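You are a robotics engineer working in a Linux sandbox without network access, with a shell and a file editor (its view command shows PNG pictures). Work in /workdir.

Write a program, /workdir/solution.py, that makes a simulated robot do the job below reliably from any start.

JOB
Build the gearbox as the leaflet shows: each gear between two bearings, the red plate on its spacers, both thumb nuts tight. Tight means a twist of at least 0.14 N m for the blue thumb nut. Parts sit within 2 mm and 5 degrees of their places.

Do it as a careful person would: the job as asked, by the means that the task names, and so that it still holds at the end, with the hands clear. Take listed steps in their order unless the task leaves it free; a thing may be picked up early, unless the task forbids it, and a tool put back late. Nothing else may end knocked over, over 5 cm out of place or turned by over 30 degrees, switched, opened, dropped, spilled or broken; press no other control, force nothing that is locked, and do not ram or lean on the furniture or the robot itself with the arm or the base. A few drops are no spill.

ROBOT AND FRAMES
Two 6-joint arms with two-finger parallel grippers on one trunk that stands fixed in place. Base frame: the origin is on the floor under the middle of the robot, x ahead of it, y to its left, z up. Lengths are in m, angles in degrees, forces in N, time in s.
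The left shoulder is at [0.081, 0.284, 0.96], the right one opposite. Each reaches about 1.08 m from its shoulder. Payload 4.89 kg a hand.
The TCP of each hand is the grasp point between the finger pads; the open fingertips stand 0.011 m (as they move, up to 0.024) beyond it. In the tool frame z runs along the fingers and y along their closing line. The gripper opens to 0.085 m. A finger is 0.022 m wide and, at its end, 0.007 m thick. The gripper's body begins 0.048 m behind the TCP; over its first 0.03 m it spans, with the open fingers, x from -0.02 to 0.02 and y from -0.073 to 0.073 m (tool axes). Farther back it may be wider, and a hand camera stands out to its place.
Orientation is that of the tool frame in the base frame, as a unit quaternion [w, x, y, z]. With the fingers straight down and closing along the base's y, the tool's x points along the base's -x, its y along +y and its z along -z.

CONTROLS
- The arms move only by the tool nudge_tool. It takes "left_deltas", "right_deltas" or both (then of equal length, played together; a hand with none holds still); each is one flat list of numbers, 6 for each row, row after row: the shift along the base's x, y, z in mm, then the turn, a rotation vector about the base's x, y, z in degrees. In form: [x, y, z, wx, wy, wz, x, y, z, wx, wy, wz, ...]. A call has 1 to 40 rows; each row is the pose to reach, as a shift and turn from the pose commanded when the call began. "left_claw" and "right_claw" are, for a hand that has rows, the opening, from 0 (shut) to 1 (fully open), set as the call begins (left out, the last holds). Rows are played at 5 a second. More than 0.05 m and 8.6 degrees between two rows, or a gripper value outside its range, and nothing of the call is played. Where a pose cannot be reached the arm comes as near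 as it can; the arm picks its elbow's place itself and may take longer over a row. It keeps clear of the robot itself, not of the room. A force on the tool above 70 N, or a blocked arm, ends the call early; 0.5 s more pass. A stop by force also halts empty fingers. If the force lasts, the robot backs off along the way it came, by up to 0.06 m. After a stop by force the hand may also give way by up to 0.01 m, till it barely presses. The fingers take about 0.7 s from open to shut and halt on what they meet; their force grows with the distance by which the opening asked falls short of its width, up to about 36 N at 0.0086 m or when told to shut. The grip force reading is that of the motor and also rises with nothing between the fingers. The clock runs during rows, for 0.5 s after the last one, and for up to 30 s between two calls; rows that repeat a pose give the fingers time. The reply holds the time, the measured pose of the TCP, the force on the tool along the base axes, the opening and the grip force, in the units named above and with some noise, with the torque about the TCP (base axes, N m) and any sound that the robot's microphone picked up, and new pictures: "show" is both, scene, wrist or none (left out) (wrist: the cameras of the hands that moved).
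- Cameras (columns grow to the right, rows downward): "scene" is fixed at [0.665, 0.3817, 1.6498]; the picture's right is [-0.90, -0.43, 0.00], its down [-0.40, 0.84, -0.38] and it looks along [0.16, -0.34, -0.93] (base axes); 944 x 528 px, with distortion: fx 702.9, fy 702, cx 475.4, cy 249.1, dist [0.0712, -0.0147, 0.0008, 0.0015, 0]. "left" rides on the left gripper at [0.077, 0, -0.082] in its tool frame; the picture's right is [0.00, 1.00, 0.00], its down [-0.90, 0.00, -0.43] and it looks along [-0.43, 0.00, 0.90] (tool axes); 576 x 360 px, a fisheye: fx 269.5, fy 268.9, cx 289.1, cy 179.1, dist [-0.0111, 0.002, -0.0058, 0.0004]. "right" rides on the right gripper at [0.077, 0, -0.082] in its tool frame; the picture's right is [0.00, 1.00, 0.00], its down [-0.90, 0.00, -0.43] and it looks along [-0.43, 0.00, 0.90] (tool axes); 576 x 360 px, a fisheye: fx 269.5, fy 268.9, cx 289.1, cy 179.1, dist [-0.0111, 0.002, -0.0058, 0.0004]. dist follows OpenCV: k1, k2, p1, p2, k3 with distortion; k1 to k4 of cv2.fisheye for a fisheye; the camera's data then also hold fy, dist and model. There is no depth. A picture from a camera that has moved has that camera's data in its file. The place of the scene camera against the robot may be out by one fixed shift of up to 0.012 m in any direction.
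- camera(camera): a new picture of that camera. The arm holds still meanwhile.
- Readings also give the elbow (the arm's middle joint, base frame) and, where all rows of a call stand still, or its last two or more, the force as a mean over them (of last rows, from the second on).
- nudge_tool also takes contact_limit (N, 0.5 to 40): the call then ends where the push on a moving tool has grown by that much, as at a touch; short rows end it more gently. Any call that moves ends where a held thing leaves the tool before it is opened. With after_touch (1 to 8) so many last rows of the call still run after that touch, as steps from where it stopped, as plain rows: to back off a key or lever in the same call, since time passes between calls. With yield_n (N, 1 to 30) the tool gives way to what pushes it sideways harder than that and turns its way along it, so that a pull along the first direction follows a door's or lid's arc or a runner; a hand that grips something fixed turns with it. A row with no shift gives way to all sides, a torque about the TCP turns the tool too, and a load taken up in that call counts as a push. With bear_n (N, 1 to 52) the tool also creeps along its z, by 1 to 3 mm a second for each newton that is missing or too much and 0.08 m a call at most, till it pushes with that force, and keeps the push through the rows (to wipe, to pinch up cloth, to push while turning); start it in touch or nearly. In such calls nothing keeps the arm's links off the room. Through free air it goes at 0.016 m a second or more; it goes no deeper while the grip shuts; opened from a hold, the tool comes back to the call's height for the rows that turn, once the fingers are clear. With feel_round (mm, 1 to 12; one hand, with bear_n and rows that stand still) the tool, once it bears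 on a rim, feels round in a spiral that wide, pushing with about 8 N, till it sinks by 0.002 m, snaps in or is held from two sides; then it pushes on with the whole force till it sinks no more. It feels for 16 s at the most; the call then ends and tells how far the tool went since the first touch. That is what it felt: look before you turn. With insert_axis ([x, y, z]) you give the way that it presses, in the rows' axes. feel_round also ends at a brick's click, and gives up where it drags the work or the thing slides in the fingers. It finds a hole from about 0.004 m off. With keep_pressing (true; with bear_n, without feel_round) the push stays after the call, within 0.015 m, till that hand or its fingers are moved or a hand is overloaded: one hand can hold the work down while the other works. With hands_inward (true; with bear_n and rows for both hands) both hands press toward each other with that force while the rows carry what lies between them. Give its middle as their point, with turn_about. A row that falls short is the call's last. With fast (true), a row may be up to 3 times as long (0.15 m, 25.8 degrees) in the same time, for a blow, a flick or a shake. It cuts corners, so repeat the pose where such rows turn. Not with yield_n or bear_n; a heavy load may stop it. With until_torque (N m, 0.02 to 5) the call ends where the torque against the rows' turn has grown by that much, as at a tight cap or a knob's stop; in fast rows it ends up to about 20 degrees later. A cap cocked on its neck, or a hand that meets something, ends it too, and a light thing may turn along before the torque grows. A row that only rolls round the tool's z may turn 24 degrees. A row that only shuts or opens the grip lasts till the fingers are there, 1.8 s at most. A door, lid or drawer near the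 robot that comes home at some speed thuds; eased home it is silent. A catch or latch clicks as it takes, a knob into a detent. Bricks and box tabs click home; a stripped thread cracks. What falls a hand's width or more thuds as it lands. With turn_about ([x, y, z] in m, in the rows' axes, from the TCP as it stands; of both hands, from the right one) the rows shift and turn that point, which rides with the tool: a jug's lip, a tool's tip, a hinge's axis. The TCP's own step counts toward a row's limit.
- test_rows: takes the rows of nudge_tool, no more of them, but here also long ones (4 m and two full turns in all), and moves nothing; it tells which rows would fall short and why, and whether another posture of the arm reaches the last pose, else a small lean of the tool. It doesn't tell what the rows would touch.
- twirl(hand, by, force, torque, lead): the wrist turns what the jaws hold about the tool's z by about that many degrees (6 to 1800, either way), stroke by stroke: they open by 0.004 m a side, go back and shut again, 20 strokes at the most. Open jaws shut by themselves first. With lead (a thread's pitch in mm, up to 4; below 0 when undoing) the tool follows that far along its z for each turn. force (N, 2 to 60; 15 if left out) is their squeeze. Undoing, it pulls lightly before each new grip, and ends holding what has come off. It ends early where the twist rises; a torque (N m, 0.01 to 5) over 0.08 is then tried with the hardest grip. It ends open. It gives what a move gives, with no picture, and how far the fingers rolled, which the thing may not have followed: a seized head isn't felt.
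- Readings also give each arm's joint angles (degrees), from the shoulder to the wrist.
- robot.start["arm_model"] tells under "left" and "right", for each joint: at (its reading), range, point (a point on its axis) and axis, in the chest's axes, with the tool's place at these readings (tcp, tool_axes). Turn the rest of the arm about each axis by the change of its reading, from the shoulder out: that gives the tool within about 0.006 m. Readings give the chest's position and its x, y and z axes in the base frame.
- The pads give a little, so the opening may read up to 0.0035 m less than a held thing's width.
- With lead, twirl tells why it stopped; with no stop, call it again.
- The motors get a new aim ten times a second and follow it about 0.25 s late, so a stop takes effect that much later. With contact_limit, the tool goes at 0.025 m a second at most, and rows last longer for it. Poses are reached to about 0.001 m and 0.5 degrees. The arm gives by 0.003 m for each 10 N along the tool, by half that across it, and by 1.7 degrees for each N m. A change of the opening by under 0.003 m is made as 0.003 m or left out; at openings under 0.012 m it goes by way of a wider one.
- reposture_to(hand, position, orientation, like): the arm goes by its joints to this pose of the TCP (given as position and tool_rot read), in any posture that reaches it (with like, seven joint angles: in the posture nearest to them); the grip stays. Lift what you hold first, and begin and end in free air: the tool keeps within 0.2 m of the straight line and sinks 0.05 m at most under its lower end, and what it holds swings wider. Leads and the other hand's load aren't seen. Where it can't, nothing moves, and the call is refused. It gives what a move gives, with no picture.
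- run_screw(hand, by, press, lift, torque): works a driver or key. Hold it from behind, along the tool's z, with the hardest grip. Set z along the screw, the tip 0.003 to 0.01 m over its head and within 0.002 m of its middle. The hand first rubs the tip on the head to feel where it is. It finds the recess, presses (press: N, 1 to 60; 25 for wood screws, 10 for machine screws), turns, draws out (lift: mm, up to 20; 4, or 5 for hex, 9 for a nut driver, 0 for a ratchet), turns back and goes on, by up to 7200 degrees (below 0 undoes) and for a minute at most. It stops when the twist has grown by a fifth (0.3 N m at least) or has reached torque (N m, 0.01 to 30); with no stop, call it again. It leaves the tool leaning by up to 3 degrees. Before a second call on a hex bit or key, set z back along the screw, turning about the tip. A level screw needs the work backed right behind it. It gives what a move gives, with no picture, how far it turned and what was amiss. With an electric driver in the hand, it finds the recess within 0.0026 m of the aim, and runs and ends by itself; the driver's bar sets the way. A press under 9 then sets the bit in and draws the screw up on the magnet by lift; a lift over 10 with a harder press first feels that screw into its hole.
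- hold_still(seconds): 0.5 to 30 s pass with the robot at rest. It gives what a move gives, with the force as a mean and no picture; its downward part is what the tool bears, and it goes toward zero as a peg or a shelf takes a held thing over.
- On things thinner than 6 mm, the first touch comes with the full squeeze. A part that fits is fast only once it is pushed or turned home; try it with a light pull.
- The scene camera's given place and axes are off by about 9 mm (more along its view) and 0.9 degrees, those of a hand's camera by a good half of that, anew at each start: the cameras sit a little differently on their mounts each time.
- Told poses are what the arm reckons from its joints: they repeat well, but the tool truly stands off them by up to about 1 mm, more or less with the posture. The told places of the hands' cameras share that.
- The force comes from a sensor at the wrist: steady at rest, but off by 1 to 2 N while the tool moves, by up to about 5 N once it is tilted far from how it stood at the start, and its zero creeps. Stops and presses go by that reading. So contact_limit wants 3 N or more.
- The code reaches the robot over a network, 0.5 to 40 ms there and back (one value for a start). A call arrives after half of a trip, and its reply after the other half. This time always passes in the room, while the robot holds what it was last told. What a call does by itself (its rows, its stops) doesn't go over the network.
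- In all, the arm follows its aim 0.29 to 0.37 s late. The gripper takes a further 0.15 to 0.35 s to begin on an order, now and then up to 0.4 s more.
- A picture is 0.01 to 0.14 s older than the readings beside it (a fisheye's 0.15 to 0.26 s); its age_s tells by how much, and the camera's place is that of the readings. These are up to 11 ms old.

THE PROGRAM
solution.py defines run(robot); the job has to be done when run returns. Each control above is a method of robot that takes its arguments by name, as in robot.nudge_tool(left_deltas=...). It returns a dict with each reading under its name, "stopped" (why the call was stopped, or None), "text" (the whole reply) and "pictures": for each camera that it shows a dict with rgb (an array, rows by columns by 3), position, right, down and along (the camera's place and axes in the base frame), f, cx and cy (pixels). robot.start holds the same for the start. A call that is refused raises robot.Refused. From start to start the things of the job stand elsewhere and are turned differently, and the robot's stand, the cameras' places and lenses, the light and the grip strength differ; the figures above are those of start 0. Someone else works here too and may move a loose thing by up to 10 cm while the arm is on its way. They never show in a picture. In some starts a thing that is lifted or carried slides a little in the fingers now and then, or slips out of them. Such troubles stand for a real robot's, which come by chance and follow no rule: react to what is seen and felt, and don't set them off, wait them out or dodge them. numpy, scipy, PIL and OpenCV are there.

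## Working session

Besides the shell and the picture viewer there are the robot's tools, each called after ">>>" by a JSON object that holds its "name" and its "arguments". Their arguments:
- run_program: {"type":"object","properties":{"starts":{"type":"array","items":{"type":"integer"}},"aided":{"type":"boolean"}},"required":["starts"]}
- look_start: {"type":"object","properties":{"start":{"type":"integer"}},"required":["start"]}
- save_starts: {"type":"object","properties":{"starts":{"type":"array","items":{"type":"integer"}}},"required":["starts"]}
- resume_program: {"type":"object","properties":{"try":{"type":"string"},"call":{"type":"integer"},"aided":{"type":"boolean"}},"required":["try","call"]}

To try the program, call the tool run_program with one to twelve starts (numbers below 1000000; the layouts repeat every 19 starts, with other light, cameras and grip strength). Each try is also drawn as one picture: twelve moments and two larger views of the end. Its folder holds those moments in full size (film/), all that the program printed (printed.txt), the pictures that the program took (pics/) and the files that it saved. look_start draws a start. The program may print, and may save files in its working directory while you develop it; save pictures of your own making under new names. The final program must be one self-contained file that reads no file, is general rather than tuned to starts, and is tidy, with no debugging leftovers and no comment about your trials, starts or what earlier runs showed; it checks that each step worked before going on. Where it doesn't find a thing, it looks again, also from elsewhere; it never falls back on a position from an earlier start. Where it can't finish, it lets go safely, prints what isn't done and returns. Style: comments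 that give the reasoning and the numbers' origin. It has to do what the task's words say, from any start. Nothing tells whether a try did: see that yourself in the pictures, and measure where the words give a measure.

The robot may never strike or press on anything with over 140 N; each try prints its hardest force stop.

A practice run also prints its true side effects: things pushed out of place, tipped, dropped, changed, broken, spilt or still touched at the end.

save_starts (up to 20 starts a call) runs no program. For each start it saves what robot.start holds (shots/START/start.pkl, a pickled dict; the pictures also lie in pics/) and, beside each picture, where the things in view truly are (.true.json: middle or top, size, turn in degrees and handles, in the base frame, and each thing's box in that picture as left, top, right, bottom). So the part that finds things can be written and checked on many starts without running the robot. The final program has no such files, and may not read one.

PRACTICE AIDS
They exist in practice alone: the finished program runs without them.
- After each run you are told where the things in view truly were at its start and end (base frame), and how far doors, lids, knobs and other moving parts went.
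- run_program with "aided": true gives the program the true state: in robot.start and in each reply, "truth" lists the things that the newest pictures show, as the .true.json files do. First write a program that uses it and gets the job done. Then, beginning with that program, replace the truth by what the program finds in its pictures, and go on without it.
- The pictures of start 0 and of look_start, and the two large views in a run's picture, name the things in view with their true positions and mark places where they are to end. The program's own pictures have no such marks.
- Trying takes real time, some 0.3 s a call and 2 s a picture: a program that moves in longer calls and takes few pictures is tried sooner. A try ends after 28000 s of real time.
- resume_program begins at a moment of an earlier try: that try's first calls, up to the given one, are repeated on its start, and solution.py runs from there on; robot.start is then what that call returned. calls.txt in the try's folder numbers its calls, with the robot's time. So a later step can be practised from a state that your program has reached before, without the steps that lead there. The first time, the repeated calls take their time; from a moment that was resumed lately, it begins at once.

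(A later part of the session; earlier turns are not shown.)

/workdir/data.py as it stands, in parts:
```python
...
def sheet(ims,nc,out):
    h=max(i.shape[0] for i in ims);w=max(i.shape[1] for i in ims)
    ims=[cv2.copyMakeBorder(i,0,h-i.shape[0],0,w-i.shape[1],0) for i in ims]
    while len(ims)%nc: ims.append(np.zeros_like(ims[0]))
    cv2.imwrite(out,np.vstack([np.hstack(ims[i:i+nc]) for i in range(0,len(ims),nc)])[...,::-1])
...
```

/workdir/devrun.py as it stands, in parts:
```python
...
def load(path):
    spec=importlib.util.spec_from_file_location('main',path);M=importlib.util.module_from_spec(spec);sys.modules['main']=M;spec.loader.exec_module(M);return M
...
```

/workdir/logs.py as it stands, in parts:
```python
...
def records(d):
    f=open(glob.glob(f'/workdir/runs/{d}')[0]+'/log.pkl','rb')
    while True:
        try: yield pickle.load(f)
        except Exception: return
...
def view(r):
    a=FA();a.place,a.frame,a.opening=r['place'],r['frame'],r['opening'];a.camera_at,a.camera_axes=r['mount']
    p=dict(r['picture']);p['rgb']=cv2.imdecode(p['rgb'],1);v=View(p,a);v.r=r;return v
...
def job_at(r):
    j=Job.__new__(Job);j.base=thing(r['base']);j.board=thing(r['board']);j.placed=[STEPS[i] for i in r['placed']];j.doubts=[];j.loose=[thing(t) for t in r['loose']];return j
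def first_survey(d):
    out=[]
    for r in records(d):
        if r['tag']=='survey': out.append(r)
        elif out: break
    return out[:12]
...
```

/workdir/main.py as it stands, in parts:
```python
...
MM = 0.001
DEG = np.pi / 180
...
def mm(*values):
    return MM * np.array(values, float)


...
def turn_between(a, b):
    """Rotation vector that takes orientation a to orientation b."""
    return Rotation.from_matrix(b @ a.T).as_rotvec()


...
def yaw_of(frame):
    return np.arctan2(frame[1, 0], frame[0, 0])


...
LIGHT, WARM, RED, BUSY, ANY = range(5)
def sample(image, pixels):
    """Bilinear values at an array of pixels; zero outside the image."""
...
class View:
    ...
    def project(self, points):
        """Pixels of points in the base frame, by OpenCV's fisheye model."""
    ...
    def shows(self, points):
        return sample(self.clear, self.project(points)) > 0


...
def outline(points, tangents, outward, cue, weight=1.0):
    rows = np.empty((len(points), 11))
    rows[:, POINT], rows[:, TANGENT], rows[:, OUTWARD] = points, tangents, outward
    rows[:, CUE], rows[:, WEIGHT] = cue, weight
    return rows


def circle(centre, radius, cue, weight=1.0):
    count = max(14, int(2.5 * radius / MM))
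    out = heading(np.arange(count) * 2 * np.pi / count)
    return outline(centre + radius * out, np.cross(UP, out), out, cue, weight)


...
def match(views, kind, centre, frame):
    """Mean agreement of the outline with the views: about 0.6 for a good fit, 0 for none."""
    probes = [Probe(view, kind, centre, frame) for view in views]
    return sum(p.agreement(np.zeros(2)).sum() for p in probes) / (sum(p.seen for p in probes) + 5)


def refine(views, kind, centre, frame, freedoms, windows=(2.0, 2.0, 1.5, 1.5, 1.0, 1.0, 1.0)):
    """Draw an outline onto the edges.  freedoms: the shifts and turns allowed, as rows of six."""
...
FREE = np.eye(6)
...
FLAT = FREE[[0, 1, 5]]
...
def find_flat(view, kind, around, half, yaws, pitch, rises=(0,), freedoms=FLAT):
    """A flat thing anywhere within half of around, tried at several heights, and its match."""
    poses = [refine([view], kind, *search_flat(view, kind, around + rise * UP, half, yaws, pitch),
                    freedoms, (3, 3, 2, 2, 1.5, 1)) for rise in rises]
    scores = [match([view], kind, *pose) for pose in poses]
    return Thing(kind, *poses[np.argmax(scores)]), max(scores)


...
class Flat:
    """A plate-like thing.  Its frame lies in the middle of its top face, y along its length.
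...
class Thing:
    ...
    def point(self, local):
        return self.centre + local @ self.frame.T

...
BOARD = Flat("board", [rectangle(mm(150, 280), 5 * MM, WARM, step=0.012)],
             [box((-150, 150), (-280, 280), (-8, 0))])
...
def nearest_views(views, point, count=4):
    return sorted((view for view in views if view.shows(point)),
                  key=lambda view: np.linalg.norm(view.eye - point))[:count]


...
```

```bash
cd /workdir && cat devrun.py logs.py mkdev.sh build.sh t_pics.py; cat runs/024_start20/events.txt | cut -c1-220 | tail -80; cat runs/024_start20/printed.txt | tail -20
```

```text
"""dev wrapper: logs views and events around main.Job"""
import sys,pickle,time,inspect,numpy as np,cv2,importlib.util,os,shutil
def load(path):
    spec=importlib.util.spec_from_file_location('main',path);M=importlib.util.module_from_spec(spec);sys.modules['main']=M;spec.loader.exec_module(M);return M
def T3(t): return (t.kind.name,t.centre.copy(),t.frame.copy())
class Stop(Exception): pass
def wrap(M,robot,stop_after=None,patience=8):
    np.set_printoptions(suppress=True,linewidth=200)
    M.PATIENCE=patience;MM=M.MM;DEG=M.DEG;log=open('log.pkl','wb');ev=open('events.txt','w');S=dict(n=0,job=None,truth={})
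    def E(*a):
        t=S['job'].arms[0].reply['t'] if S['job'] else 0
        if t>2400 and a[0]!='PRINT': raise Stop
        print('%d %.0f'%(S['n'],t),*a,file=ev,flush=True)
    oc=M.Arm._call
    def _call(self,control,**o):
        r=oc(self,control,**o);S['n']+=1
        ex=[l for l in self.reply['text'].split('\n') if not l.startswith(('t:','left','right','chest','stops so far')) and 'changed by as much' not in l]
        if ex or 'hand' in o: E('  call',self.name,[x[:160] for x in ex],np.round(self.place,4),self.reply[self.name+'_wrist_torque'] if 'hand' in o else '')
        return r
    M.Arm._call=_call
    ol=M.Arm.look
    def look(self,*a,**k):
        v=ol(self,*a,**k);j=S['job'];pic=dict(self.reply['pictures'][self.name]);pic['rgb']=cv2.imencode('.png',pic['rgb'])[1]
        tag=[f.function for f in inspect.stack(0) if f.function in('prepare','calibrate','survey','inspect','fit','is_home','tighten','place','set_down','track_base','resight')][0]
        v.n=S['n']
        pickle.dump(dict(n=S['n'],tag=tag,hand=self.name,picture=pic,place=self.place.copy(),frame=self.frame.copy(),opening=self.opening,offset=self.offset.copy(),
            mount=(self.camera_at,self.camera_axes),held=self.held and T3(self.held),base=j.base and T3(j.base),board=j.board and T3(j.board),placed=[M.STEPS.index(s) for s in j.placed],
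            loose=[T3(t) for t in j.loose],truth=self.reply.get('truth')),log);log.flush()
        return v
    M.Arm.look=look
    def err(th,reply):
        T=[t for t in reply.get('truth') or [] if t['name'].split()[-1]==th.kind.name.split()[-1] or th.kind.name=='spacer' and 'spacer' in t['name']]
        if not T: return ''
        t=min(T,key=lambda t:np.linalg.norm(t['centre']-th.centre));return 'err %s tilt %s'%(np.round((th.centre-t['centre'])/MM,1),t['tilt'])
    def hook(cls,name,after):
        o=getattr(cls,name)
        def f(self,*a,**k):
            r=o(self,*a,**k);x=after(self,r,*a,**k);return r if x is None else x
        setattr(cls,name,f)
    oi=M.Job.__init__
    def init(self,r): oi(self,r);S['job']=self
    M.Job.__init__=init
    hook(M.Job,'calibrate',lambda s,r,arm:E('cal',arm.name,np.round(r.centre/MM,2),'yaw %.2f'%(M.yaw_of(r.frame)/DEG),np.round(arm.camera_at/MM,1)))
    def sv(s,r):
        E('survey','; '.join('%s %s %.0f'%(t.kind.name,np.round(t.centre/MM),M.tilt_of(t.frame)/DEG) for t in s.loose))
        if stop_after=='survey': raise Stop
    hook(M.Job,'survey',sv)
    hook(M.Job,'inspect',lambda s,r,arm,part,yaw:E('inspect',arm.name,r.kind.name,np.round(r.centre/MM,1),'tilt %.1f'%(M.tilt_of(r.frame)/DEG),'moved',np.round((r.centre-part.centre)/MM,1),err(r,arm.reply)))
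    hook(M.Job,'pick',lambda s,r,plan,part:E('pick',plan.arm.name,'grip %.0f'%plan.arm.reply[plan.arm.name+'_grip_force'],'lean %.0f'%(np.arcsin(np.clip(plan.hold.frame[0,2],-1,1))/DEG),'cost %.1f'%plan.cost,plan.final,'gap',plan.arm.opening))
    hook(M.Arm,'feel',lambda s,r,place,frame:E(' feel %.1f'%(r/MM),'lat',np.round((s.place-place)[:2]/MM,1),s.reply[s.name+'_ft_force'],'' if s.reply['stopped'] else 'NO TOUCH'))
    olh=M.locate_held
    def lh(view,part):
        r=olh(view,part);E(' held',np.round((r.centre-part.centre)@view.frame/MM,1),'%.1f'%(M.turn_between(part.frame,r.frame)@view.frame[:,1]/DEG),'q %.2f/%.2f'%(r.quality([view]),part.quality([view])),err(part,view.arm.reply));return r
    M.locate_held=lh
    ot=M.Job.track_base
    def tb(s,arm,view):
        b=s.base;r=ot(s,arm,view);E(' base',np.round((s.base.centre-b.centre)[:2]/MM,2),np.round(s.base.centre[:2]/MM,2),'yaw %.2f'%(M.yaw_of(s.base.frame)/DEG),'LOST' if s.base is b else '');return r
    M.Job.track_base=tb
    def ih(s,r,step):
        E('home',step.kind.name,step.y,step.z,r,err(s.goal(step),s.arms[0].reply))
    hook(M.Job,'is_home',ih)
    M.print=lambda *a:(E('PRINT',*a),print('[%d]'%S['n'],*a))
    t0=time.time()
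    try: M.run(robot)
    except Stop: pass
    print('real %.0f s, sim %.0f s'%(time.time()-t0,S['job'].arms[0].reply['t']))
import pickle,glob,json,numpy as np,cv2
import main as M
from main import *
from data import sheet,draw,kind_of
KINDS={k.name:k for k in(SMALL_BEARING,LARGE_BEARING,SMALL_GEAR,MEDIUM_GEAR,LARGE_GEAR,SPACER,NUT,PLATE,BASE,BOARD)}
def records(d):
    f=open(glob.glob(f'/workdir/runs/{d}')[0]+'/log.pkl','rb')
    while True:
        try: yield pickle.load(f)
        except Exception: return
class FA: pass
def view(r):
    a=FA();a.place,a.frame,a.opening=r['place'],r['frame'],r['opening'];a.camera_at,a.camera_axes=r['mount']
    p=dict(r['picture']);p['rgb']=cv2.imdecode(p['rgb'],1);v=View(p,a);v.r=r;return v
def thing(t): return Thing(KINDS[t[0]],t[1],t[2])
def job_at(r):
    j=Job.__new__(Job);j.base=thing(r['base']);j.board=thing(r['board']);j.placed=[STEPS[i] for i in r['placed']];j.doubts=[];j.loose=[thing(t) for t in r['loose']];return j
def first_survey(d):
    out=[]
    for r in records(d):
        if r['tag']=='survey': out.append(r)
        elif out: break
    return out[:12]
def truth_of(rs):
    T={}
    for r in rs:
        for t in r['truth'] or []: T[(t['name'],tuple(t['centre']))]=t
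    return list(T.values())
def start_truth(d):
    k=int(d.split('start')[1])%19;T={}
    for f in glob.glob(f'/workdir/shots/{k}/pics/*.true.json'):
        for t in json.load(open(f))['things']: T[(t['name'],tuple(t['centre']))]=t
    return list(T.values())
#!/bin/bash
# usage: mkdev.sh "wrap options"
cd /workdir; ./build.sh || exit 1; mkdir -p frozen; f=frozen/main_$(date +%d%H%M%S).py; cp main.py $f
cat > solution.py <<EOF
import sys; sys.path.insert(0,'/workdir')
import devrun
def run(robot): devrun.wrap(devrun.load('/workdir/$f'),robot,$1)
EOF
#!/bin/bash
cd /workdir; cat src/*.py > main.py; python3 -c "import main"
from logs import *
import sys
d=sys.argv[1];lo,hi=map(int,sys.argv[2:4]);c=mm(*map(float,sys.argv[4].split(',')));half=int(sys.argv[5]) if len(sys.argv)>5 else 60
ims=[]
for r in records(d):
    if lo<=r['n']<=hi and r['tag']!='survey':
        v=view(r);u=v.project(c)
        im=cv2.getRectSubPix(v.rgb,(2*half,2*half),(float(u[0]),float(u[1])))
        im=np.uint8(255*(cv2.resize(im,(360,360),interpolation=cv2.INTER_CUBIC)/255.)**0.8)
        cv2.putText(im,'%d %s'%(r['n'],r['tag']),(5,20),0,.6,(255,255,0),2);ims.append(im)
        print(r['n'],r['tag'],[(t['name'][:14],t['centre'],t['tilt']) for t in r['truth'] or [] if np.linalg.norm(t['centre']-c)<.03])
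sheet(ims[:12],4,'v/pics.png')
10 31  feel -0.5 lat [ 0.1 -0.3] [0.5, 0.4, 1.1] NO TOUCH
11 32 cal right [825.01  -0.17 755.81] yaw -0.63 [ 80.6   2.5 -81.1]
20 62  feel -0.3 lat [-0.3  0.4] [0.0, -0.5, 2.6] NO TOUCH
21 63 cal left [824.37  -0.03 756.  ] yaw 0.23 [ 80.1  -2.1 -85.4]
34 94 survey red plate [706.  -1. 763.] 0; small gear [875. 224. 768.] 0; large bearing [ 790. -156.  752.] 0; large bearing [ 790. -226.  752.] 0; thumb nut [909.  40. 756.] 0; thumb nut [904. -30. 756.] 0; small bearin
36 127 inspect right large bearing [ 789.9 -155.5  751.8] tilt 0.0 moved [ 0.1  0.9 -0.1] err [-0.1 -0.5 -0.2] tilt 0
40 136 pick right grip 34 lean 0 cost 1.0 True gap 0.0276
41 140  held [ 0.1 -0.   0.1] 0.6 q 0.91/0.90 err [ 0.3 -0.1  0.2] tilt 1
41 140  base [ 0.69 -0.1 ] [825.7   -0.27] yaw -0.51 
43 146  feel 0.1 lat [-0.3 -0.1] [0.3, 0.1, 1.1] 
46 151  base [-0.17  0.15] [825.53  -0.12] yaw -0.67 
46 151 home large bearing -32.5 4 True err [ 0.2  0.4 -0.2] tilt 0
48 158 inspect right small bearing [715.  159.7 751.8] tilt 0.0 moved [ 0.2  0.1 -0. ] err [-0.  -0.3 -0.2] tilt 0
52 166 pick right grip 35 lean 0 cost 1.0 True gap 0.022
53 170  held [ 0. -0.  0.] 0.1 q 0.91/0.91 err [0.1 0.2 0.3] tilt 1
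53 170  base [-0.45 -0.18] [825.08  -0.31] yaw -0.62 
55 176  feel 0.3 lat [0.1 0.2] [0.4, 0.3, 1.5] 
58 181  base [0.03 0.3 ] [825.11  -0.01] yaw -0.69 
58 181 home small bearing 12.9 4 True err [ 0.3 -0.1 -0.2] tilt 0
61 192 inspect left small bearing [789.8 159.8 751.8] tilt 0.0 moved [ 0.1 -0.1  0. ] err [-0.2 -0.2 -0.2] tilt 0
65 200 pick left grip 35 lean 0 cost 1.0 True gap 0.0216
66 204  held [-0.7 -0.  -0.5] -1.9 q 0.92/0.77 err [-0.3  0.2 -1. ] tilt 0
66 204  base [ 0.19 -0.17] [825.3   -0.18] yaw 0.45 
69 211  feel 0.4 lat [0.1 0.2] [-0.7, -0.7, 1.2] NO TOUCH
72 216  base [-0.18  0.19] [825.12   0.01] yaw 0.25 
72 216 home small bearing 45.75 4 True err [-0.1 -0.2 -0.2] tilt 0
75 226 inspect left medium gear [875.1 154.6 766.5] tilt 0.0 moved [ 0.2  0.2 -0.5] err [ 0.1 -0.4 -0.5] tilt 0
79 235 pick left grip 34 lean 0 cost 0.2 True gap 0.0364
80 236   call left ['stopped in row 4 (left hand): the held thing left the tool; the commanded pose is now the measured one'] [0.8728 0.1488 0.8546] 
80 236 PRINT trouble: the left arm was stopped: stopped in row 4 (left hand): the held thing left the tool; the commanded pose is now the measured one
84 242  base [ 0.18 -0.21] [825.29  -0.2 ] yaw 0.13 
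86 247 home medium gear 12.9 17 False err [-49.7 182.7   5.8] tilt 0
99 278 survey red plate [706.  -0. 763.] 0; small gear [875. 225. 767.] 0; large bearing [ 790. -226.  752.] 0; thumb nut [904. -29. 756.] 0; thumb nut [909.  40. 756.] 0; small bearing [778. 236. 752.] 0; small bearing 
99 278 PRINT trouble: no medium gear was found that can be gripped
102 308  base [-0.33 -0.45] [824.96  -0.65] yaw -0.50 
104 313 home medium gear 12.9 17 False err [-49.9 182.2   5.8] tilt 0
117 344 survey red plate [705.  -1. 764.] 0; small gear [874. 225. 768.] 0; large bearing [ 789. -225.  751.] 0; thumb nut [909.  39. 755.] 0; thumb nut [904. -30. 756.] 0; small bearing [717. 243. 752.] 0; small bearing
117 344 PRINT trouble: no medium gear was found that can be gripped
120 377  base [0.17 0.37] [825.13  -0.29] yaw 0.13 
122 382 home medium gear 12.9 17 False err [-49.9 182.6   5.8] tilt 0
135 412 survey red plate [706.  -1. 763.] 0; small gear [875. 225. 768.] 0; large bearing [ 790. -226.  752.] 0; thumb nut [909.  39. 756.] 0; thumb nut [904. -30. 755.] 0; small bearing [778. 236. 752.] 0; small bearing
138 452 PRINT trouble: the medium gear is not where it was seen
141 457  base [0.1  0.07] [825.23  -0.22] yaw 0.20 
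143 462 home medium gear 12.9 17 False err [-49.8 182.7   5.8] tilt 0
156 494 survey red plate [706.  -0. 763.] 0; small gear [875. 225. 767.] 0; large bearing [ 790. -226.  753.] 0; thumb nut [904. -29. 756.] 0; thumb nut [909.  40. 756.] 0; small bearing [778. 235. 752.] 0; small bearing
156 494 PRINT trouble: no medium gear was found that can be gripped
159 527  base [-0.23 -0.69] [825.01  -0.91] yaw -0.39 
161 532 home medium gear 12.9 17 False err [-49.9 182.    5.8] tilt 0
174 563 survey red plate [705.  -1. 764.] 0; small gear [874. 225. 768.] 0; large bearing [ 790. -225.  751.] 0; thumb nut [909.  39. 755.] 0; thumb nut [904. -30. 756.] 0; small bearing [717. 243. 752.] 0; small bearing
174 563 PRINT trouble: no medium gear was found that can be gripped
177 598  base [-0.04  0.58] [824.97  -0.33] yaw 0.22 
179 603 home medium gear 12.9 17 False err [-50.1 182.6   5.8] tilt 0
192 633 survey red plate [706.  -1. 763.] 0; small gear [874. 225. 768.] 0; large bearing [ 790. -226.  751.] 0; thumb nut [909.  40. 755.] 0; thumb nut [904. -30. 755.] 0; small bearing [777. 236. 752.] 0; small bearing
192 633 PRINT trouble: no medium gear was found that can be gripped
195 668  base [0.93 0.11] [825.9   -0.22] yaw -0.54 
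197 673 home medium gear 12.9 17 False err [-49.  182.7   5.8] tilt 0
210 701 survey red plate [706.   0. 763.] 0; small gear [875. 225. 767.] 0; large bearing [ 790. -226.  752.] 0; thumb nut [904. -30. 755.] 0; thumb nut [910.  40. 755.] 0; small bearing [777. 235. 752.] 0; small bearing
210 701 PRINT trouble: no medium gear was found that can be gripped
210 701 PRINT giving up: it failed too often
213 729 PRINT not done: place medium gear, place small gear, place large gear, place large bearing, place small bearing, place small bearing, place spacer, place spacer, place red plate, place thumb nut, place thumb nut,
[80] trouble: the left arm was stopped: stopped in row 4 (left hand): the held thing left the tool; the commanded pose is now the measured one
[99] trouble: no medium gear was found that can be gripped
[117] trouble: no medium gear was found that can be gripped
[138] trouble: the medium gear is not where it was seen
[156] trouble: no medium gear was found that can be gripped
[174] trouble: no medium gear was found that can be gripped
[192] trouble: no medium gear was found that can be gripped
[210] trouble: no medium gear was found that can be gripped
[210] giving up: it failed too often
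[213] not done: place medium gear, place small gear, place large gear, place large bearing, place small bearing, place small bearing, place spacer, place spacer, place red plate, place thumb nut, place thumb nut, tighten thumb nut, tighten thumb nut
real 906 s, sim 729 s
```

```bash
cd /workdir && export OMP_NUM_THREADS=1 OPENBLAS_NUM_THREADS=1 && grep survey runs/024_start20/events.txt | sed 's/.*small bearing[^;]*;//' | cut -c1-260; cat > t_s20.py <<'E'
from logs import *
ims=[]
for r in records('024_start20'):
    if 86<=r['n']<=99 or 135<r['n']<=138:
        v=view(r);u=v.project(mm(969,200,755))
        print(r['n'],r['tag'],r['hand'],np.round(u),[(t['name'][:14],t['centre'],t['tilt']) for t in r['truth'] or [] if 'medium' in t['name']])
        if v.shows(mm(969,200,755)):
            im=v.rgb.copy();cv2.circle(im,(int(u[0]),int(u[1])),35,(255,255,0),1);ims.append(im)
sheet(ims[:8],2,'v/pics.png')
E
python3 t_s20.py; ls runs/024_start20 runs/024_start20/film
```

```text
 large gear [ 875. -171.  766.] 0; spacer [ 709. -121.  761.] 0; spacer [ 644. -245.  763.] 0; medium gear [875. 154. 767.] 0
 large gear [ 875. -172.  768.] 0; spacer [ 645. -244.  760.] 0; spacer [ 709. -120.  761.] 0; medium gear [969. 199. 756.] 32
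 large gear [ 874. -171.  766.] 0; spacer [ 707. -120.  762.] 0; spacer [ 644. -244.  763.] 0; medium gear [663. 283. 745.] 90
 large gear [ 875. -171.  767.] 0; spacer [ 709. -121.  761.] 0; spacer [ 644. -245.  763.] 0; medium gear [652. 230. 758.] 72
 large gear [ 875. -172.  768.] 0; spacer [ 645. -244.  760.] 0; spacer [ 709. -120.  761.] 0; medium gear [ 680. -285.  713.] 90
 large gear [ 874. -171.  766.] 0; spacer [ 708. -120.  762.] 0; spacer [ 645. -244.  763.] 0; medium gear [711. 283. 739.] 90
 large gear [ 875. -171.  766.] 0; spacer [ 709. -121.  761.] 0; spacer [ 644. -245.  763.] 0; medium gear [ 589. -400.  738.] 90
 large gear [ 875. -172.  768.] 0; spacer [ 645. -244.  761.] 0; spacer [ 709. -120.  761.] 0
86 is_home left [474. -51.] [('medium gear', [0.969, 0.2, 0.755], 35)]
87 survey left [181. 326.] [('medium gear', [0.969, 0.2, 0.755], 35)]
88 survey left [238. 297.] [('medium gear', [0.969, 0.2, 0.755], 35)]
89 survey left [320. 248.] [('medium gear', [0.969, 0.2, 0.755], 35)]
90 survey left [203. 129.] [('medium gear', [0.969, 0.2, 0.755], 35)]
91 survey left [131. 207.] [('medium gear', [0.969, 0.2, 0.755], 35)]
92 survey left [ 91. 259.] [('medium gear', [0.969, 0.2, 0.755], 35)]
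94 survey right [261. 366.] [('medium gear', [0.969, 0.2, 0.755], 35)]
95 survey right [322. 346.] [('medium gear', [0.969, 0.2, 0.755], 35)]
96 survey right [388. 299.] [('medium gear', [0.969, 0.2, 0.755], 35)]
97 survey right [428. 343.] [('medium gear', [0.969, 0.2, 0.755], 35)]
98 survey right [370. 369.] [('medium gear', [0.969, 0.2, 0.755], 35)]
99 survey right [314. 388.] [('medium gear', [0.969, 0.2, 0.755], 35)]
137 inspect left [556. 189.] [('medium gear', [0.969, 0.2, 0.755], 35)]
138 inspect left [272. 368.] [('medium gear', [0.969, 0.2, 0.755], 35)]
runs/024_start20:
calls.txt
events.txt
film
film.png
log.pkl
pics
printed.txt
solution.py

runs/024_start20/film:
00_0s.png
01_30s.png
02_53s.png
03_80s.png
04_133s.png
05_170s.png
06_204s.png
07_256s.png
08_340s.png
09_469s.png
10_594s.png
11_729s.png
```

View /workdir/v/pics.png

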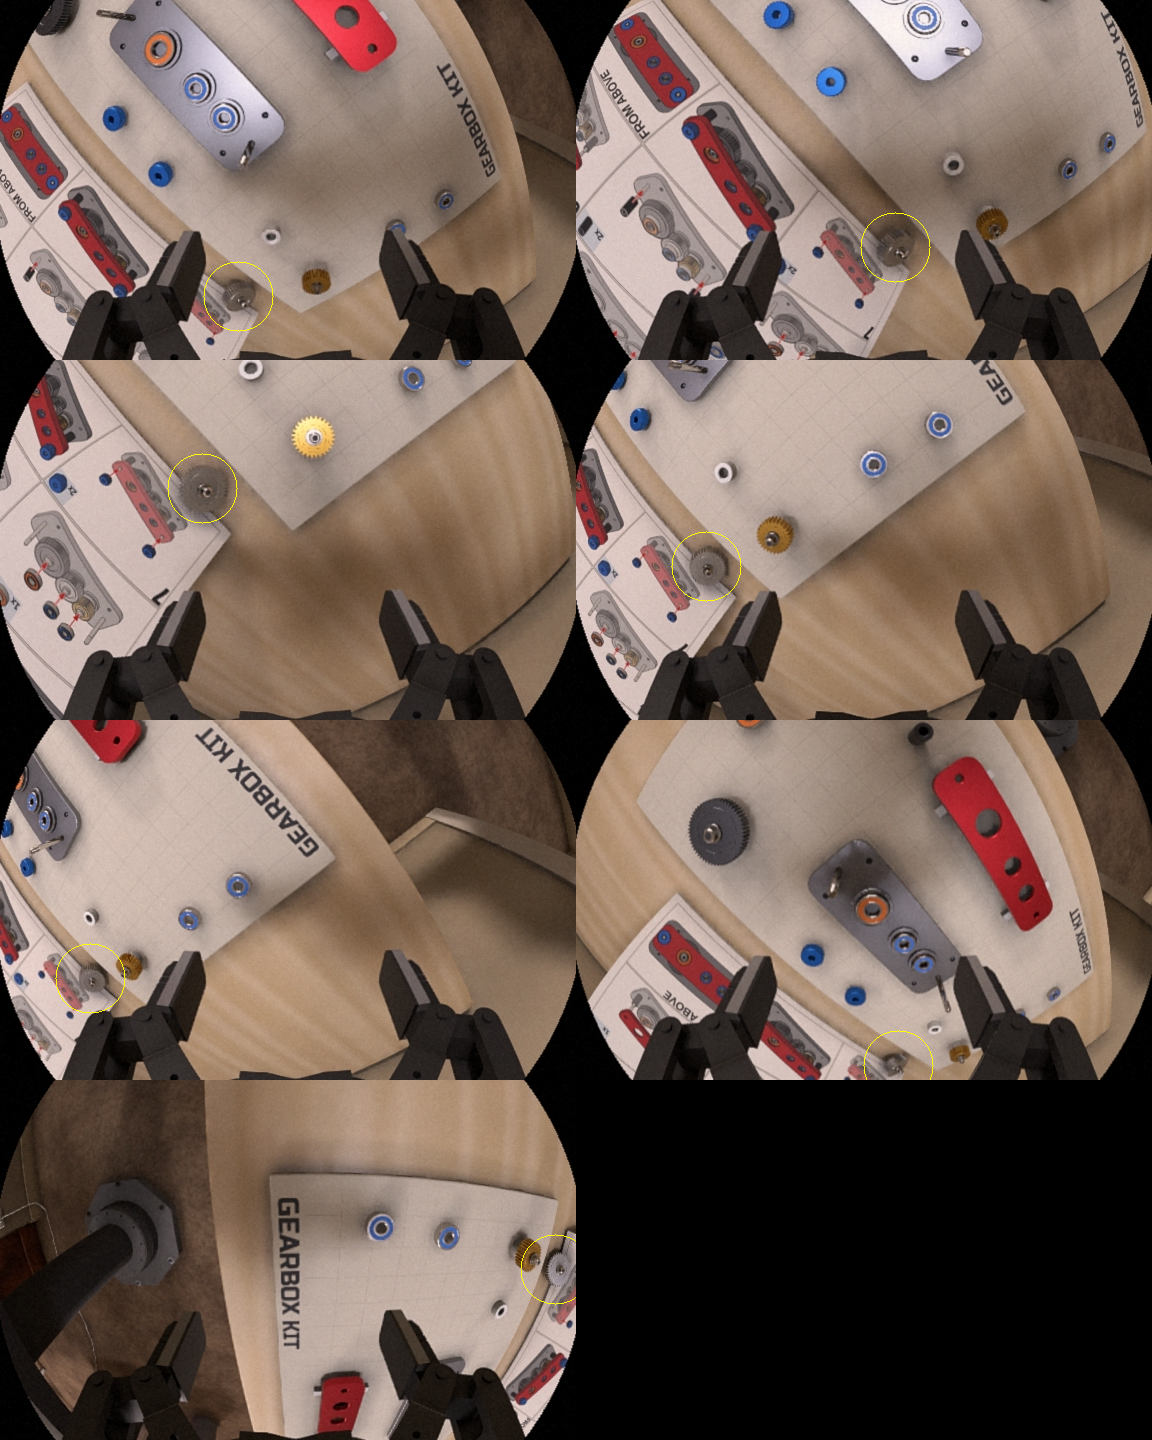

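View /workdir/runs/024_start20/film/11_729s.png

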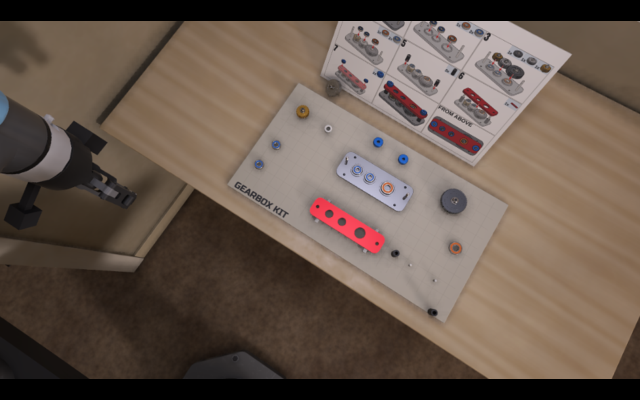

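```bash
cd /workdir && export OMP_NUM_THREADS=1 OPENBLAS_NUM_THREADS=1 && python3 - <<'E'
import json,glob
for k in range(19):
    T={}
    for f in glob.glob(f'shots/{k}/pics/*.true.json'):
        for t in json.load(open(f))['things']: T[t['name']]=t
    names=[n for n in T if not any(w in n for w in('gear','bearing','spacer','nut','plate'))]
    if k<2: print([ (n,T[n]) for n in names])
    print(k,[(n,T[n].get('centre'),T[n].get('size'),T[n].get('turn'),T[n].get('tilt')) for n in names])
E
```

```text
[]
0 []
[]
1 []
2 []
3 []
4 []
5 []
6 []
7 []
8 []
9 []
10 []
11 []
12 []
13 []
14 []
15 []
16 []
17 []
18 []
```

```bash
cd /workdir && grep -h "left the tool\|slipped\|slid" runs/0{13,22,23,24}_*/events.txt | grep -v PRINT | cut -c1-200; for d in runs/0{13,22,23,24}_*; do n=$(grep -c "PRINT trouble" $d/events.txt); echo $d $n; grep "PRINT trouble" $d/events.txt | cut -c1-110; done
```

```text
111 325   call left ['stopped in row 10 (left hand): the held thing left the tool; the commanded pose is now the measured one'] [0.8476 0.1262 0.855 ] 
168 433   call right ['stopped in row 5 (right hand): the held thing left the tool; the commanded pose is now the measured one'] [ 0.9147 -0.064   0.8544] 
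88 265   call right ['stopped in row 3 (right hand): the held thing left the tool; the commanded pose is now the measured one'] [ 0.8343 -0.0545  0.788 ] 
132 409   call right ['stopped in row 3 (right hand): the held thing left the tool; the commanded pose is now the measured one'] [ 0.8286 -0.054   0.788 ] 
52 155   call left ['stopped in row 7 (left hand): the held thing left the tool; the commanded pose is now the measured one'] [0.8501 0.2208 0.8503] 
117 330   call left ['stopped in row 14 (left hand): the held thing left the tool; the commanded pose is now the measured one'] [0.8764 0.0988 0.8563] 
80 236   call left ['stopped in row 4 (left hand): the held thing left the tool; the commanded pose is now the measured one'] [0.8728 0.1488 0.8546] 
144 399   call left ['stopped in row 11 (left hand): the held thing left the tool; the commanded pose is now the measured one'] [0.7869 0.1089 0.8479] 
38 134   call right ['stopped in row 4 (right hand): the held thing left the tool; the commanded pose is now the measured one'] [ 0.79   -0.1552  0.7903] 
51 163   call right ['stopped in row 13 (right hand): the held thing left the tool; the commanded pose is now the measured one'] [ 0.824  -0.037   0.8488] 
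143 405   call right ['stopped in row 5 (right hand): the held thing left the tool; the commanded pose is now the measured one'] [ 0.7934 -0.1922  0.8479] 
274 734   call right ['stopped in row 4 (right hand): the held thing left the tool; the commanded pose is now the measured one'] [ 0.9043 -0.0113  0.8496] 
153 426   call right ['stopped in row 11 (right hand): the held thing left the tool; the commanded pose is now the measured one'] [ 0.816  -0.0657  0.8473] 
runs/013_start1 1
266 886 PRINT trouble: the left hand met something on its way
runs/013_start10 2
64 195 PRINT trouble: the fingers did not close on the small bearing
111 325 PRINT trouble: the left arm was stopped: stopped in row 10 (left hand): the held thing left the tool; 
runs/013_start18 0
runs/013_start2 0
runs/013_start3 1
70 207 PRINT trouble: the medium gear is not where it was seen
runs/013_start4 2
50 154 PRINT trouble: the fingers did not close on the small bearing
277 915 PRINT trouble: the left hand met something on its way
runs/013_start5 1
127 350 PRINT trouble: the fingers did not close on the small bearing
runs/013_start7 2
182 468 PRINT trouble: the spacer did not go in
294 912 PRINT trouble: the left hand met something on its way
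runs/022_start0 1
63 185 PRINT trouble: the fingers did not close on the small bearing
runs/022_start11 1
261 972 PRINT trouble: the thumb nut did not screw down
runs/022_start12 1
63 187 PRINT trouble: the fingers did not close on the small bearing
runs/022_start13 0
runs/022_start14 0
runs/022_start15 0
runs/022_start16 1
168 433 PRINT trouble: the right arm was stopped: stopped in row 5 (right hand): the held thing left the tool;
runs/022_start17 0
runs/022_start6 4
64 194 PRINT trouble: the small bearing did not go in
88 265 PRINT trouble: the right arm was stopped: stopped in row 3 (right hand): the held thing left the tool; 
111 341 PRINT trouble: the fingers did not close on the small bearing
132 409 PRINT trouble: the right arm was stopped: stopped in row 3 (right hand): the held thing left the tool;
runs/022_start8 2
51 154 PRINT trouble: the fingers did not close on the small bearing
221 575 PRINT trouble: the thumb nut slid in the fingers
runs/022_start9 1
95 272 PRINT trouble: the large gear is not where it was seen
runs/023_start6
runs/024_start11 0
runs/024_start19 2
52 155 PRINT trouble: the left arm was stopped: stopped in row 7 (left hand): the held thing left the tool; th
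117 330 PRINT trouble: the left arm was stopped: stopped in row 14 (left hand): the held thing left the tool; 
runs/024_start20 8
80 236 PRINT trouble: the left arm was stopped: stopped in row 4 (left hand): the held thing left the tool; th
99 278 PRINT trouble: no medium gear was found that can be gripped
117 344 PRINT trouble: no medium gear was found that can be gripped
138 452 PRINT trouble: the medium gear is not where it was seen
156 494 PRINT trouble: no medium gear was found that can be gripped
174 563 PRINT trouble: no medium gear was found that can be gripped
192 633 PRINT trouble: no medium gear was found that can be gripped
210 701 PRINT trouble: no medium gear was found that can be gripped
runs/024_start21 1
180 476 PRINT trouble: the spacer slid in the fingers
runs/024_start22 1
144 399 PRINT trouble: the left arm was stopped: stopped in row 11 (left hand): the held thing left the tool; 
runs/024_start23 1
38 134 PRINT trouble: the right hand met something on its way
runs/024_start24 0
runs/024_start25 1
90 258 PRINT trouble: the small gear slid in the fingers
runs/024_start26 1
198 522 PRINT trouble: the spacer did not go in
runs/024_start27 1
52 159 PRINT trouble: the fingers did not close on the small bearing
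runs/024_start28 3
51 163 PRINT trouble: the right arm was stopped: stopped in row 13 (right hand): the held thing left the tool;
143 405 PRINT trouble: the right arm was stopped: stopped in row 5 (right hand): the held thing left the tool;
274 734 PRINT trouble: the right arm was stopped: stopped in row 4 (right hand): the held thing left the tool;
runs/024_start6 2
66 194 PRINT trouble: the fingers did not close on the small bearing
153 426 PRINT trouble: the right arm was stopped: stopped in row 11 (right hand): the held thing left the toolgrep: runs/023_*/events.txt: No such file or directory
grep: runs/023_start6/events.txt: No such file or directory
grep: runs/023_start6/events.txt: No such file or directory
```

```bash
cd /workdir && export OMP_NUM_THREADS=1 OPENBLAS_NUM_THREADS=1 && cat > t_leaf.py <<'E'
from logs import *
import sys
ims=[]
for d in sorted(glob.glob('runs/013_*')+glob.glob('runs/022_*'),key=lambda d:int(d.split('start')[1])):
    d=d[5:];rs=first_survey(d);j=job_at(rs[0]);b=j.board
    # mosaic on the table plane, board coordinates x 130..260, y -300..300
    xs=np.arange(130,260,1.);ys=np.arange(330,-330,-1.)
    P=b.point(MM*np.stack(np.broadcast_arrays(xs[::-1,None],ys[None,:],-8.),-1))
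    acc=np.zeros(P.shape[:2]+(3,));W=np.zeros(P.shape[:2])
    for r in rs:
        v=view(r);px=v.project(P);w=sample(v.clear,px)/np.linalg.norm(P-v.eye,axis=-1)**12
        acc+=w[...,None]*sample(v.rgb,px);W+=w
    im=np.uint8(acc/(W[...,None]+1e-30)).copy()
    for x in(150,178,200): cv2.line(im,(0,259-x),(12,259-x),(255,0,0),1);cv2.line(im,(648,259-x),(660,259-x),(255,0,0),1)
    cv2.putText(im,d[4:]+' %.0f %.0f'%tuple(b.centre[:2]/MM),(5,15),0,.5,(255,0,0),1);ims.append(im)
ims.append(ims[0]*0)
cv2.imwrite('v/leaf.png',np.vstack([np.hstack(ims[i:i+2]) for i in range(0,20,2)])[...,::-1])
E
python3 t_leaf.py
```

```text
(no output)
```

View /workdir/v/leaf.png

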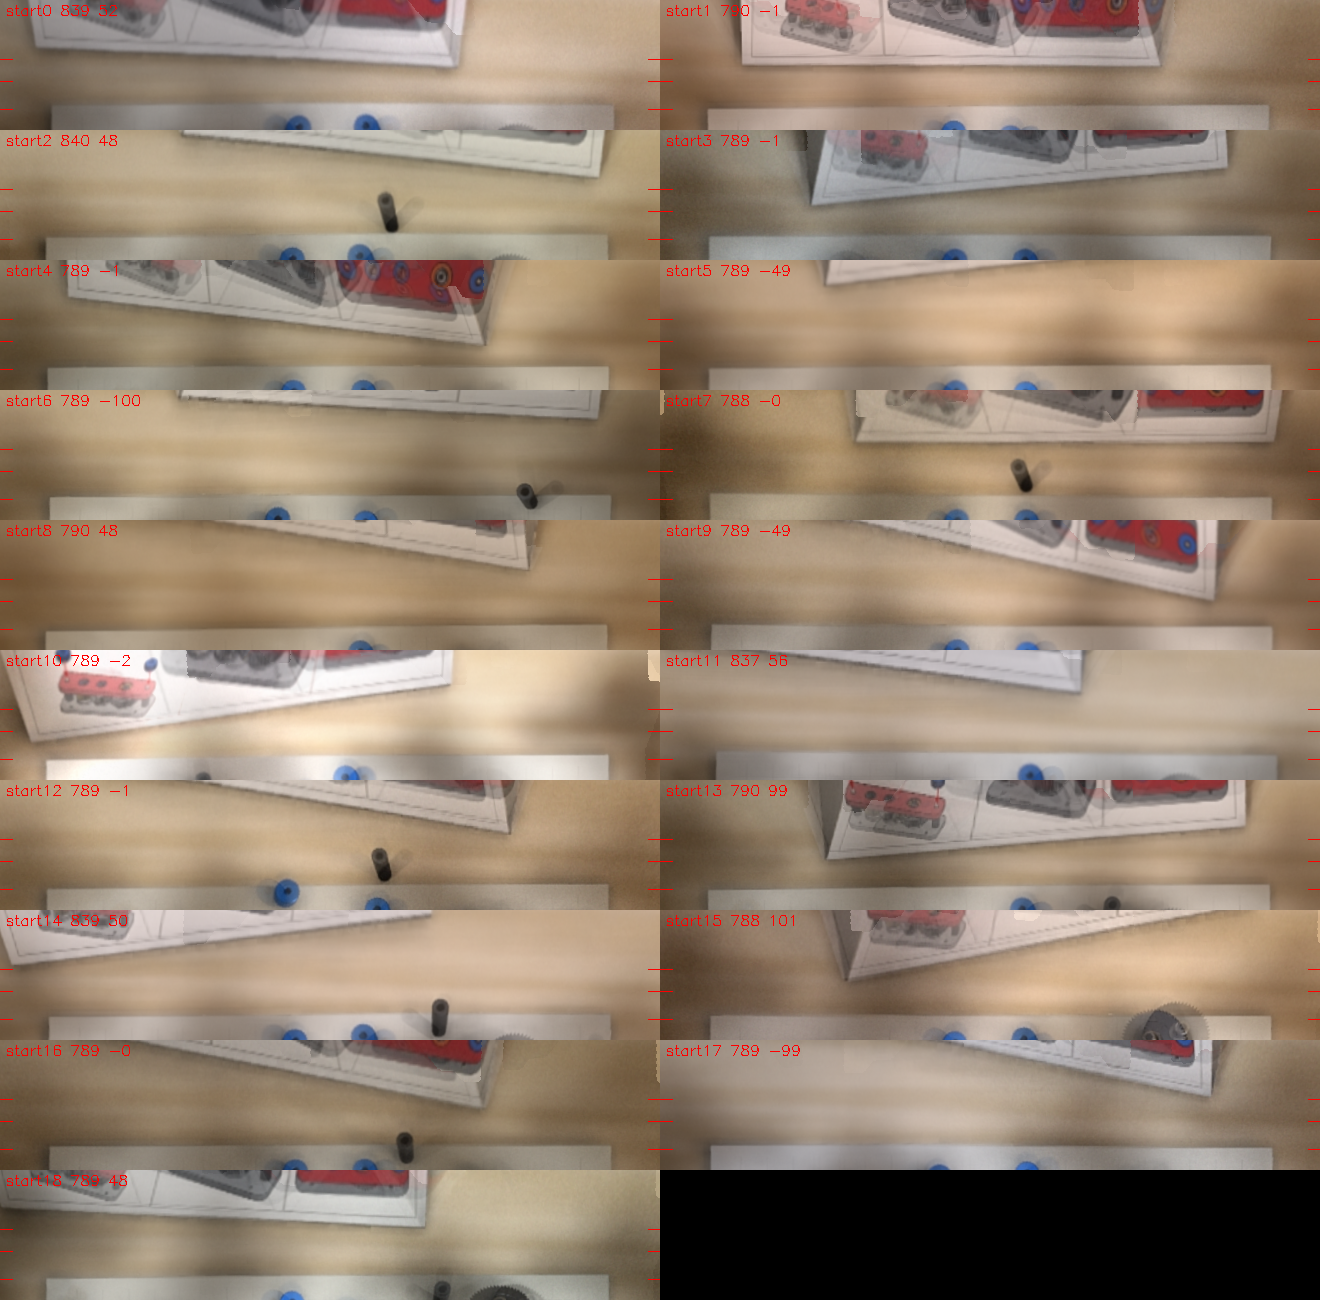

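```bash
cd /workdir && export OMP_NUM_THREADS=1 OPENBLAS_NUM_THREADS=1 && cat > t_leaf2.py <<'E'
from logs import *
import sys
d='013_start1'
rs=list(itertools.islice(records(d),19))
ims=[]
b=job_at(rs[-1]).board
for r in rs:
    if r['tag'] in('prepare',) or r['n'] in (rs[9]['n'],rs[10]['n'],rs[15]['n'],rs[16]['n'],rs[2]['n']):
        v=view(r);im=v.rgb.copy()
        for sl,col in((55,(255,0,0)),(65,(0,255,0))):
            foot=b.point(mm(193,40,-8));up=np.array([np.cos(sl*DEG),0,np.sin(sl*DEG)])
            pts=np.vstack([foot+np.outer(np.linspace(-.21,.21,30),[0,1,0])+h*up for h in(0,.297)]+[foot+np.array([0,s*.21,0])+np.outer(np.linspace(0,.297,20),up) for s in(-1,1)])
            for u in v.project(pts): cv2.circle(im,(int(u[0]),int(u[1])),1,col,-1)
        ims.append(im)
sheet(ims,2,'v/pics.png')
E
python3 t_leaf2.py
```

```text
(no output)
```

View /workdir/v/pics.png

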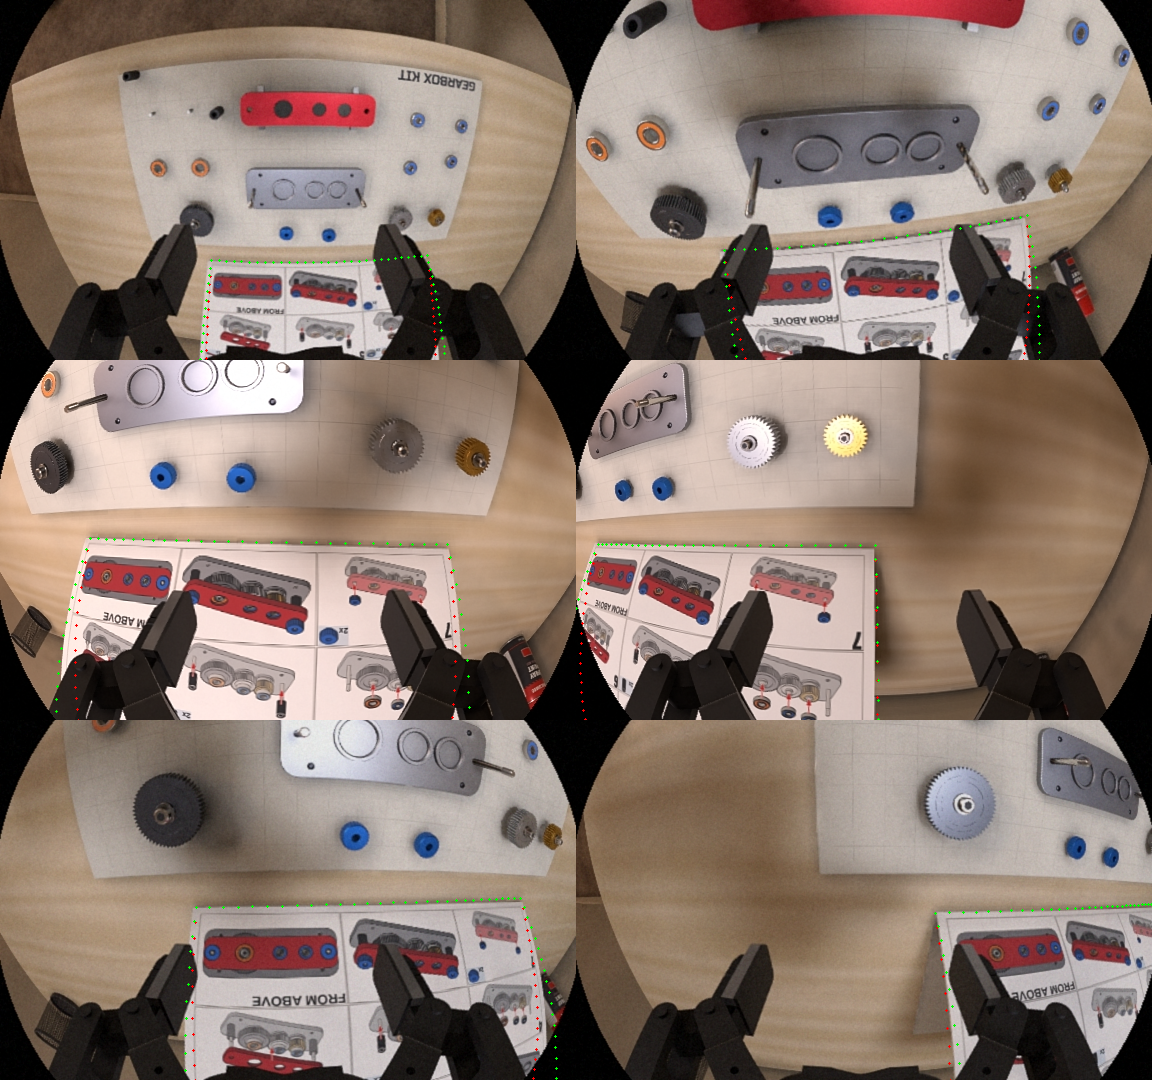

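```bash
cd /workdir && export OMP_NUM_THREADS=1 OPENBLAS_NUM_THREADS=1 && cat > t_leaf3.py <<'E'
from logs import *
import sys,time
from multiprocessing import Pool
def mk(slope,cue,w):
    up=np.array([np.cos(slope*DEG),0,np.sin(slope*DEG)])
    return [outline(np.outer(np.linspace(-.205,.205,42),[0,1,0]),[0,1,0],[-1,0,0],cue,w),
        *[outline(np.array([0,s*.21,0])+np.outer(np.linspace(.005,.15,15),up),up,[0,s,0],cue,w) for s in(-1,1)]]
FOOT=Flat('f',[mk(60,WARM,1)[0],mk(60,LIGHT,-1)[0]])
LEAF=Flat('l',mk(60,WARM,1)+mk(60,LIGHT,-1))
def f(d):
    d=d[5:];rs=first_survey(d);j=job_at(rs[0]);b=j.board;views=[view(r) for r in rs]
    b=Thing(BOARD,*refine(views,BOARD,b.centre,b.frame,FLAT))
    t=time.time()
    around=b.point(mm(235,0,-8))
    finds=[find_flat(v,FOOT,around,(.075,.15),yaw_of(b.frame)+np.arange(-16,17)*DEG,3*MM)[0] for v in nearest_views(views,around)]
    finds=[Thing(LEAF,*refine(views,LEAF,f.centre,f.frame,FLAT,(8,8,6,4,3,2,1.5,1))) for f in finds]
    sc=[match(views,LEAF,f.centre,f.frame) for f in finds]
    l=finds[np.argmax(sc)]
    t=time.time()-t
    c,fr=refine(views,LEAF,l.centre,l.frame,FREE[[0,1,4,5]],(3,3,2,2,2,1.5,1.5,1,1,1))
    print(d,np.round((l.centre-b.centre)/MM),'yaw %.1f'%(yaw_of(l.frame)/DEG),np.round(sc,2),'slope %.1f'%(60-turn_between(l.frame,fr)[1]/DEG),'%.1fs'%t,flush=True)
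Pool(6).map(f,sorted(glob.glob('runs/013_*')+glob.glob('runs/022_*')+glob.glob('runs/024_*'),key=lambda d:int(d.split('start')[1])),1)
E
nproc; python3 t_leaf3.py | sort -t t -k3 -n
```

```text
1
022_start0 [202.  86.  -8.] yaw -2.6 [0.49 0.49 0.49 0.37] slope 66.2 0.9s
013_start1 [195.  36.  -8.] yaw -0.9 [0.43 0.43 0.35 0.43] slope 64.5 0.9s
013_start2 [233. -63.  -8.] yaw -6.0 [0.42 0.42 0.42 0.42] slope 64.5 0.9s
013_start3 [202. -29.  -8.] yaw 5.1 [0.51 0.51 0.51 0.51] slope 63.6 0.9s
013_start4 [198.  51.  -8.] yaw -6.5 [0.43 0.43 0.43 0.44] slope 63.7 0.9s
013_start5 [256. -44.  -8.] yaw 5.7 [0.28 0.42 0.42 0.2 ] slope 64.5 0.9s
022_start6 [240. -59.  -8.] yaw -3.3 [0.42 0.42 0.42 0.42] slope 65.6 0.9s
024_start6 [240. -58.  -8.] yaw -3.1 [0.47 0.47 0.47 0.47] slope 64.3 0.9s
013_start7 [207. -72.  -8.] yaw 0.6 [0.37 0.37 0.26 0.37] slope 65.1 0.9s
022_start8 [243.   4.  -8.] yaw -9.6 [0.48 0.48 0.48 0.38] slope 62.5 0.9s
022_start9 [223. -18.  -8.] yaw -12.2 [0.41 0.41 0.41 0.28] slope 65.0 0.8s
013_start10 [197.  87.  -8.] yaw 7.1 [0.44 0.44 0.44 0.44] slope 62.7 0.9s
022_start11 [242. 123.  -8.] yaw -7.1 [0.46 0.46 0.18 0.3 ] slope 65.4 0.9s
024_start11 [241. 123.  -8.] yaw -6.8 [0.46 0.46 0.46 0.16] slope 64.9 0.9s
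022_start12 [241.  23.  -8.] yaw -10.1 [0.43 0.43 0.43 0.28] slope 63.5 0.9s
022_start13 [196. -47.  -8.] yaw 4.0 [0.44 0.44 0.44 0.44] slope 63.8 0.9s
022_start14 [229. 108.  -8.] yaw 6.6 [0.46 0.46 0.37 0.46] slope 64.4 0.9s
022_start15 [226. -60.  -8.] yaw 10.4 [0.27 0.27 0.27 0.21] slope 63.4 0.9s
022_start16 [230.  51.  -8.] yaw -11.1 [0.39 0.39 0.39 0.38] slope 64.0 0.9s
022_start17 [245. -14.  -8.] yaw -11.1 [0.39 0.39 0.39 0.28] slope 64.2 0.9s
013_start18 [213. 113.  -8.] yaw -3.2 [0.44 0.44 0.44 0.42] slope 64.1 0.9s
024_start19 [201.  85.  -8.] yaw -2.8 [0.41 0.41 0.41 0.3 ] slope 65.3 0.9s
024_start20 [195.  36.  -8.] yaw -0.7 [0.5 0.5 0.4 0.5] slope 62.3 0.9s
024_start21 [231. -64.  -8.] yaw -5.9 [0.38 0.38 0.24 0.38] slope 63.4 0.9s
024_start22 [203. -30.  -8.] yaw 5.0 [0.52 0.52 0.52 0.52] slope 63.8 0.9s
024_start23 [199.  50.  -8.] yaw -6.9 [0.46 0.46 0.46 0.46] slope 63.6 0.8s
024_start24 [256. -46.  -8.] yaw 5.7 [0.43 0.47 0.47 0.35] slope 62.0 0.8s
024_start25 [239. -57.  -8.] yaw -3.1 [0.58 0.58 0.58 0.38] slope 63.1 0.8s
024_start26 [207. -73.  -8.] yaw 0.6 [0.44 0.44 0.35 0.34] slope 64.8 0.8s
024_start27 [243.   5.  -8.] yaw -9.4 [0.4  0.4  0.4  0.32] slope 64.8 0.8s
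024_start28 [223. -18.  -8.] yaw -12.1 [0.46 0.45 0.46 0.46] slope 63.2 0.3s
```

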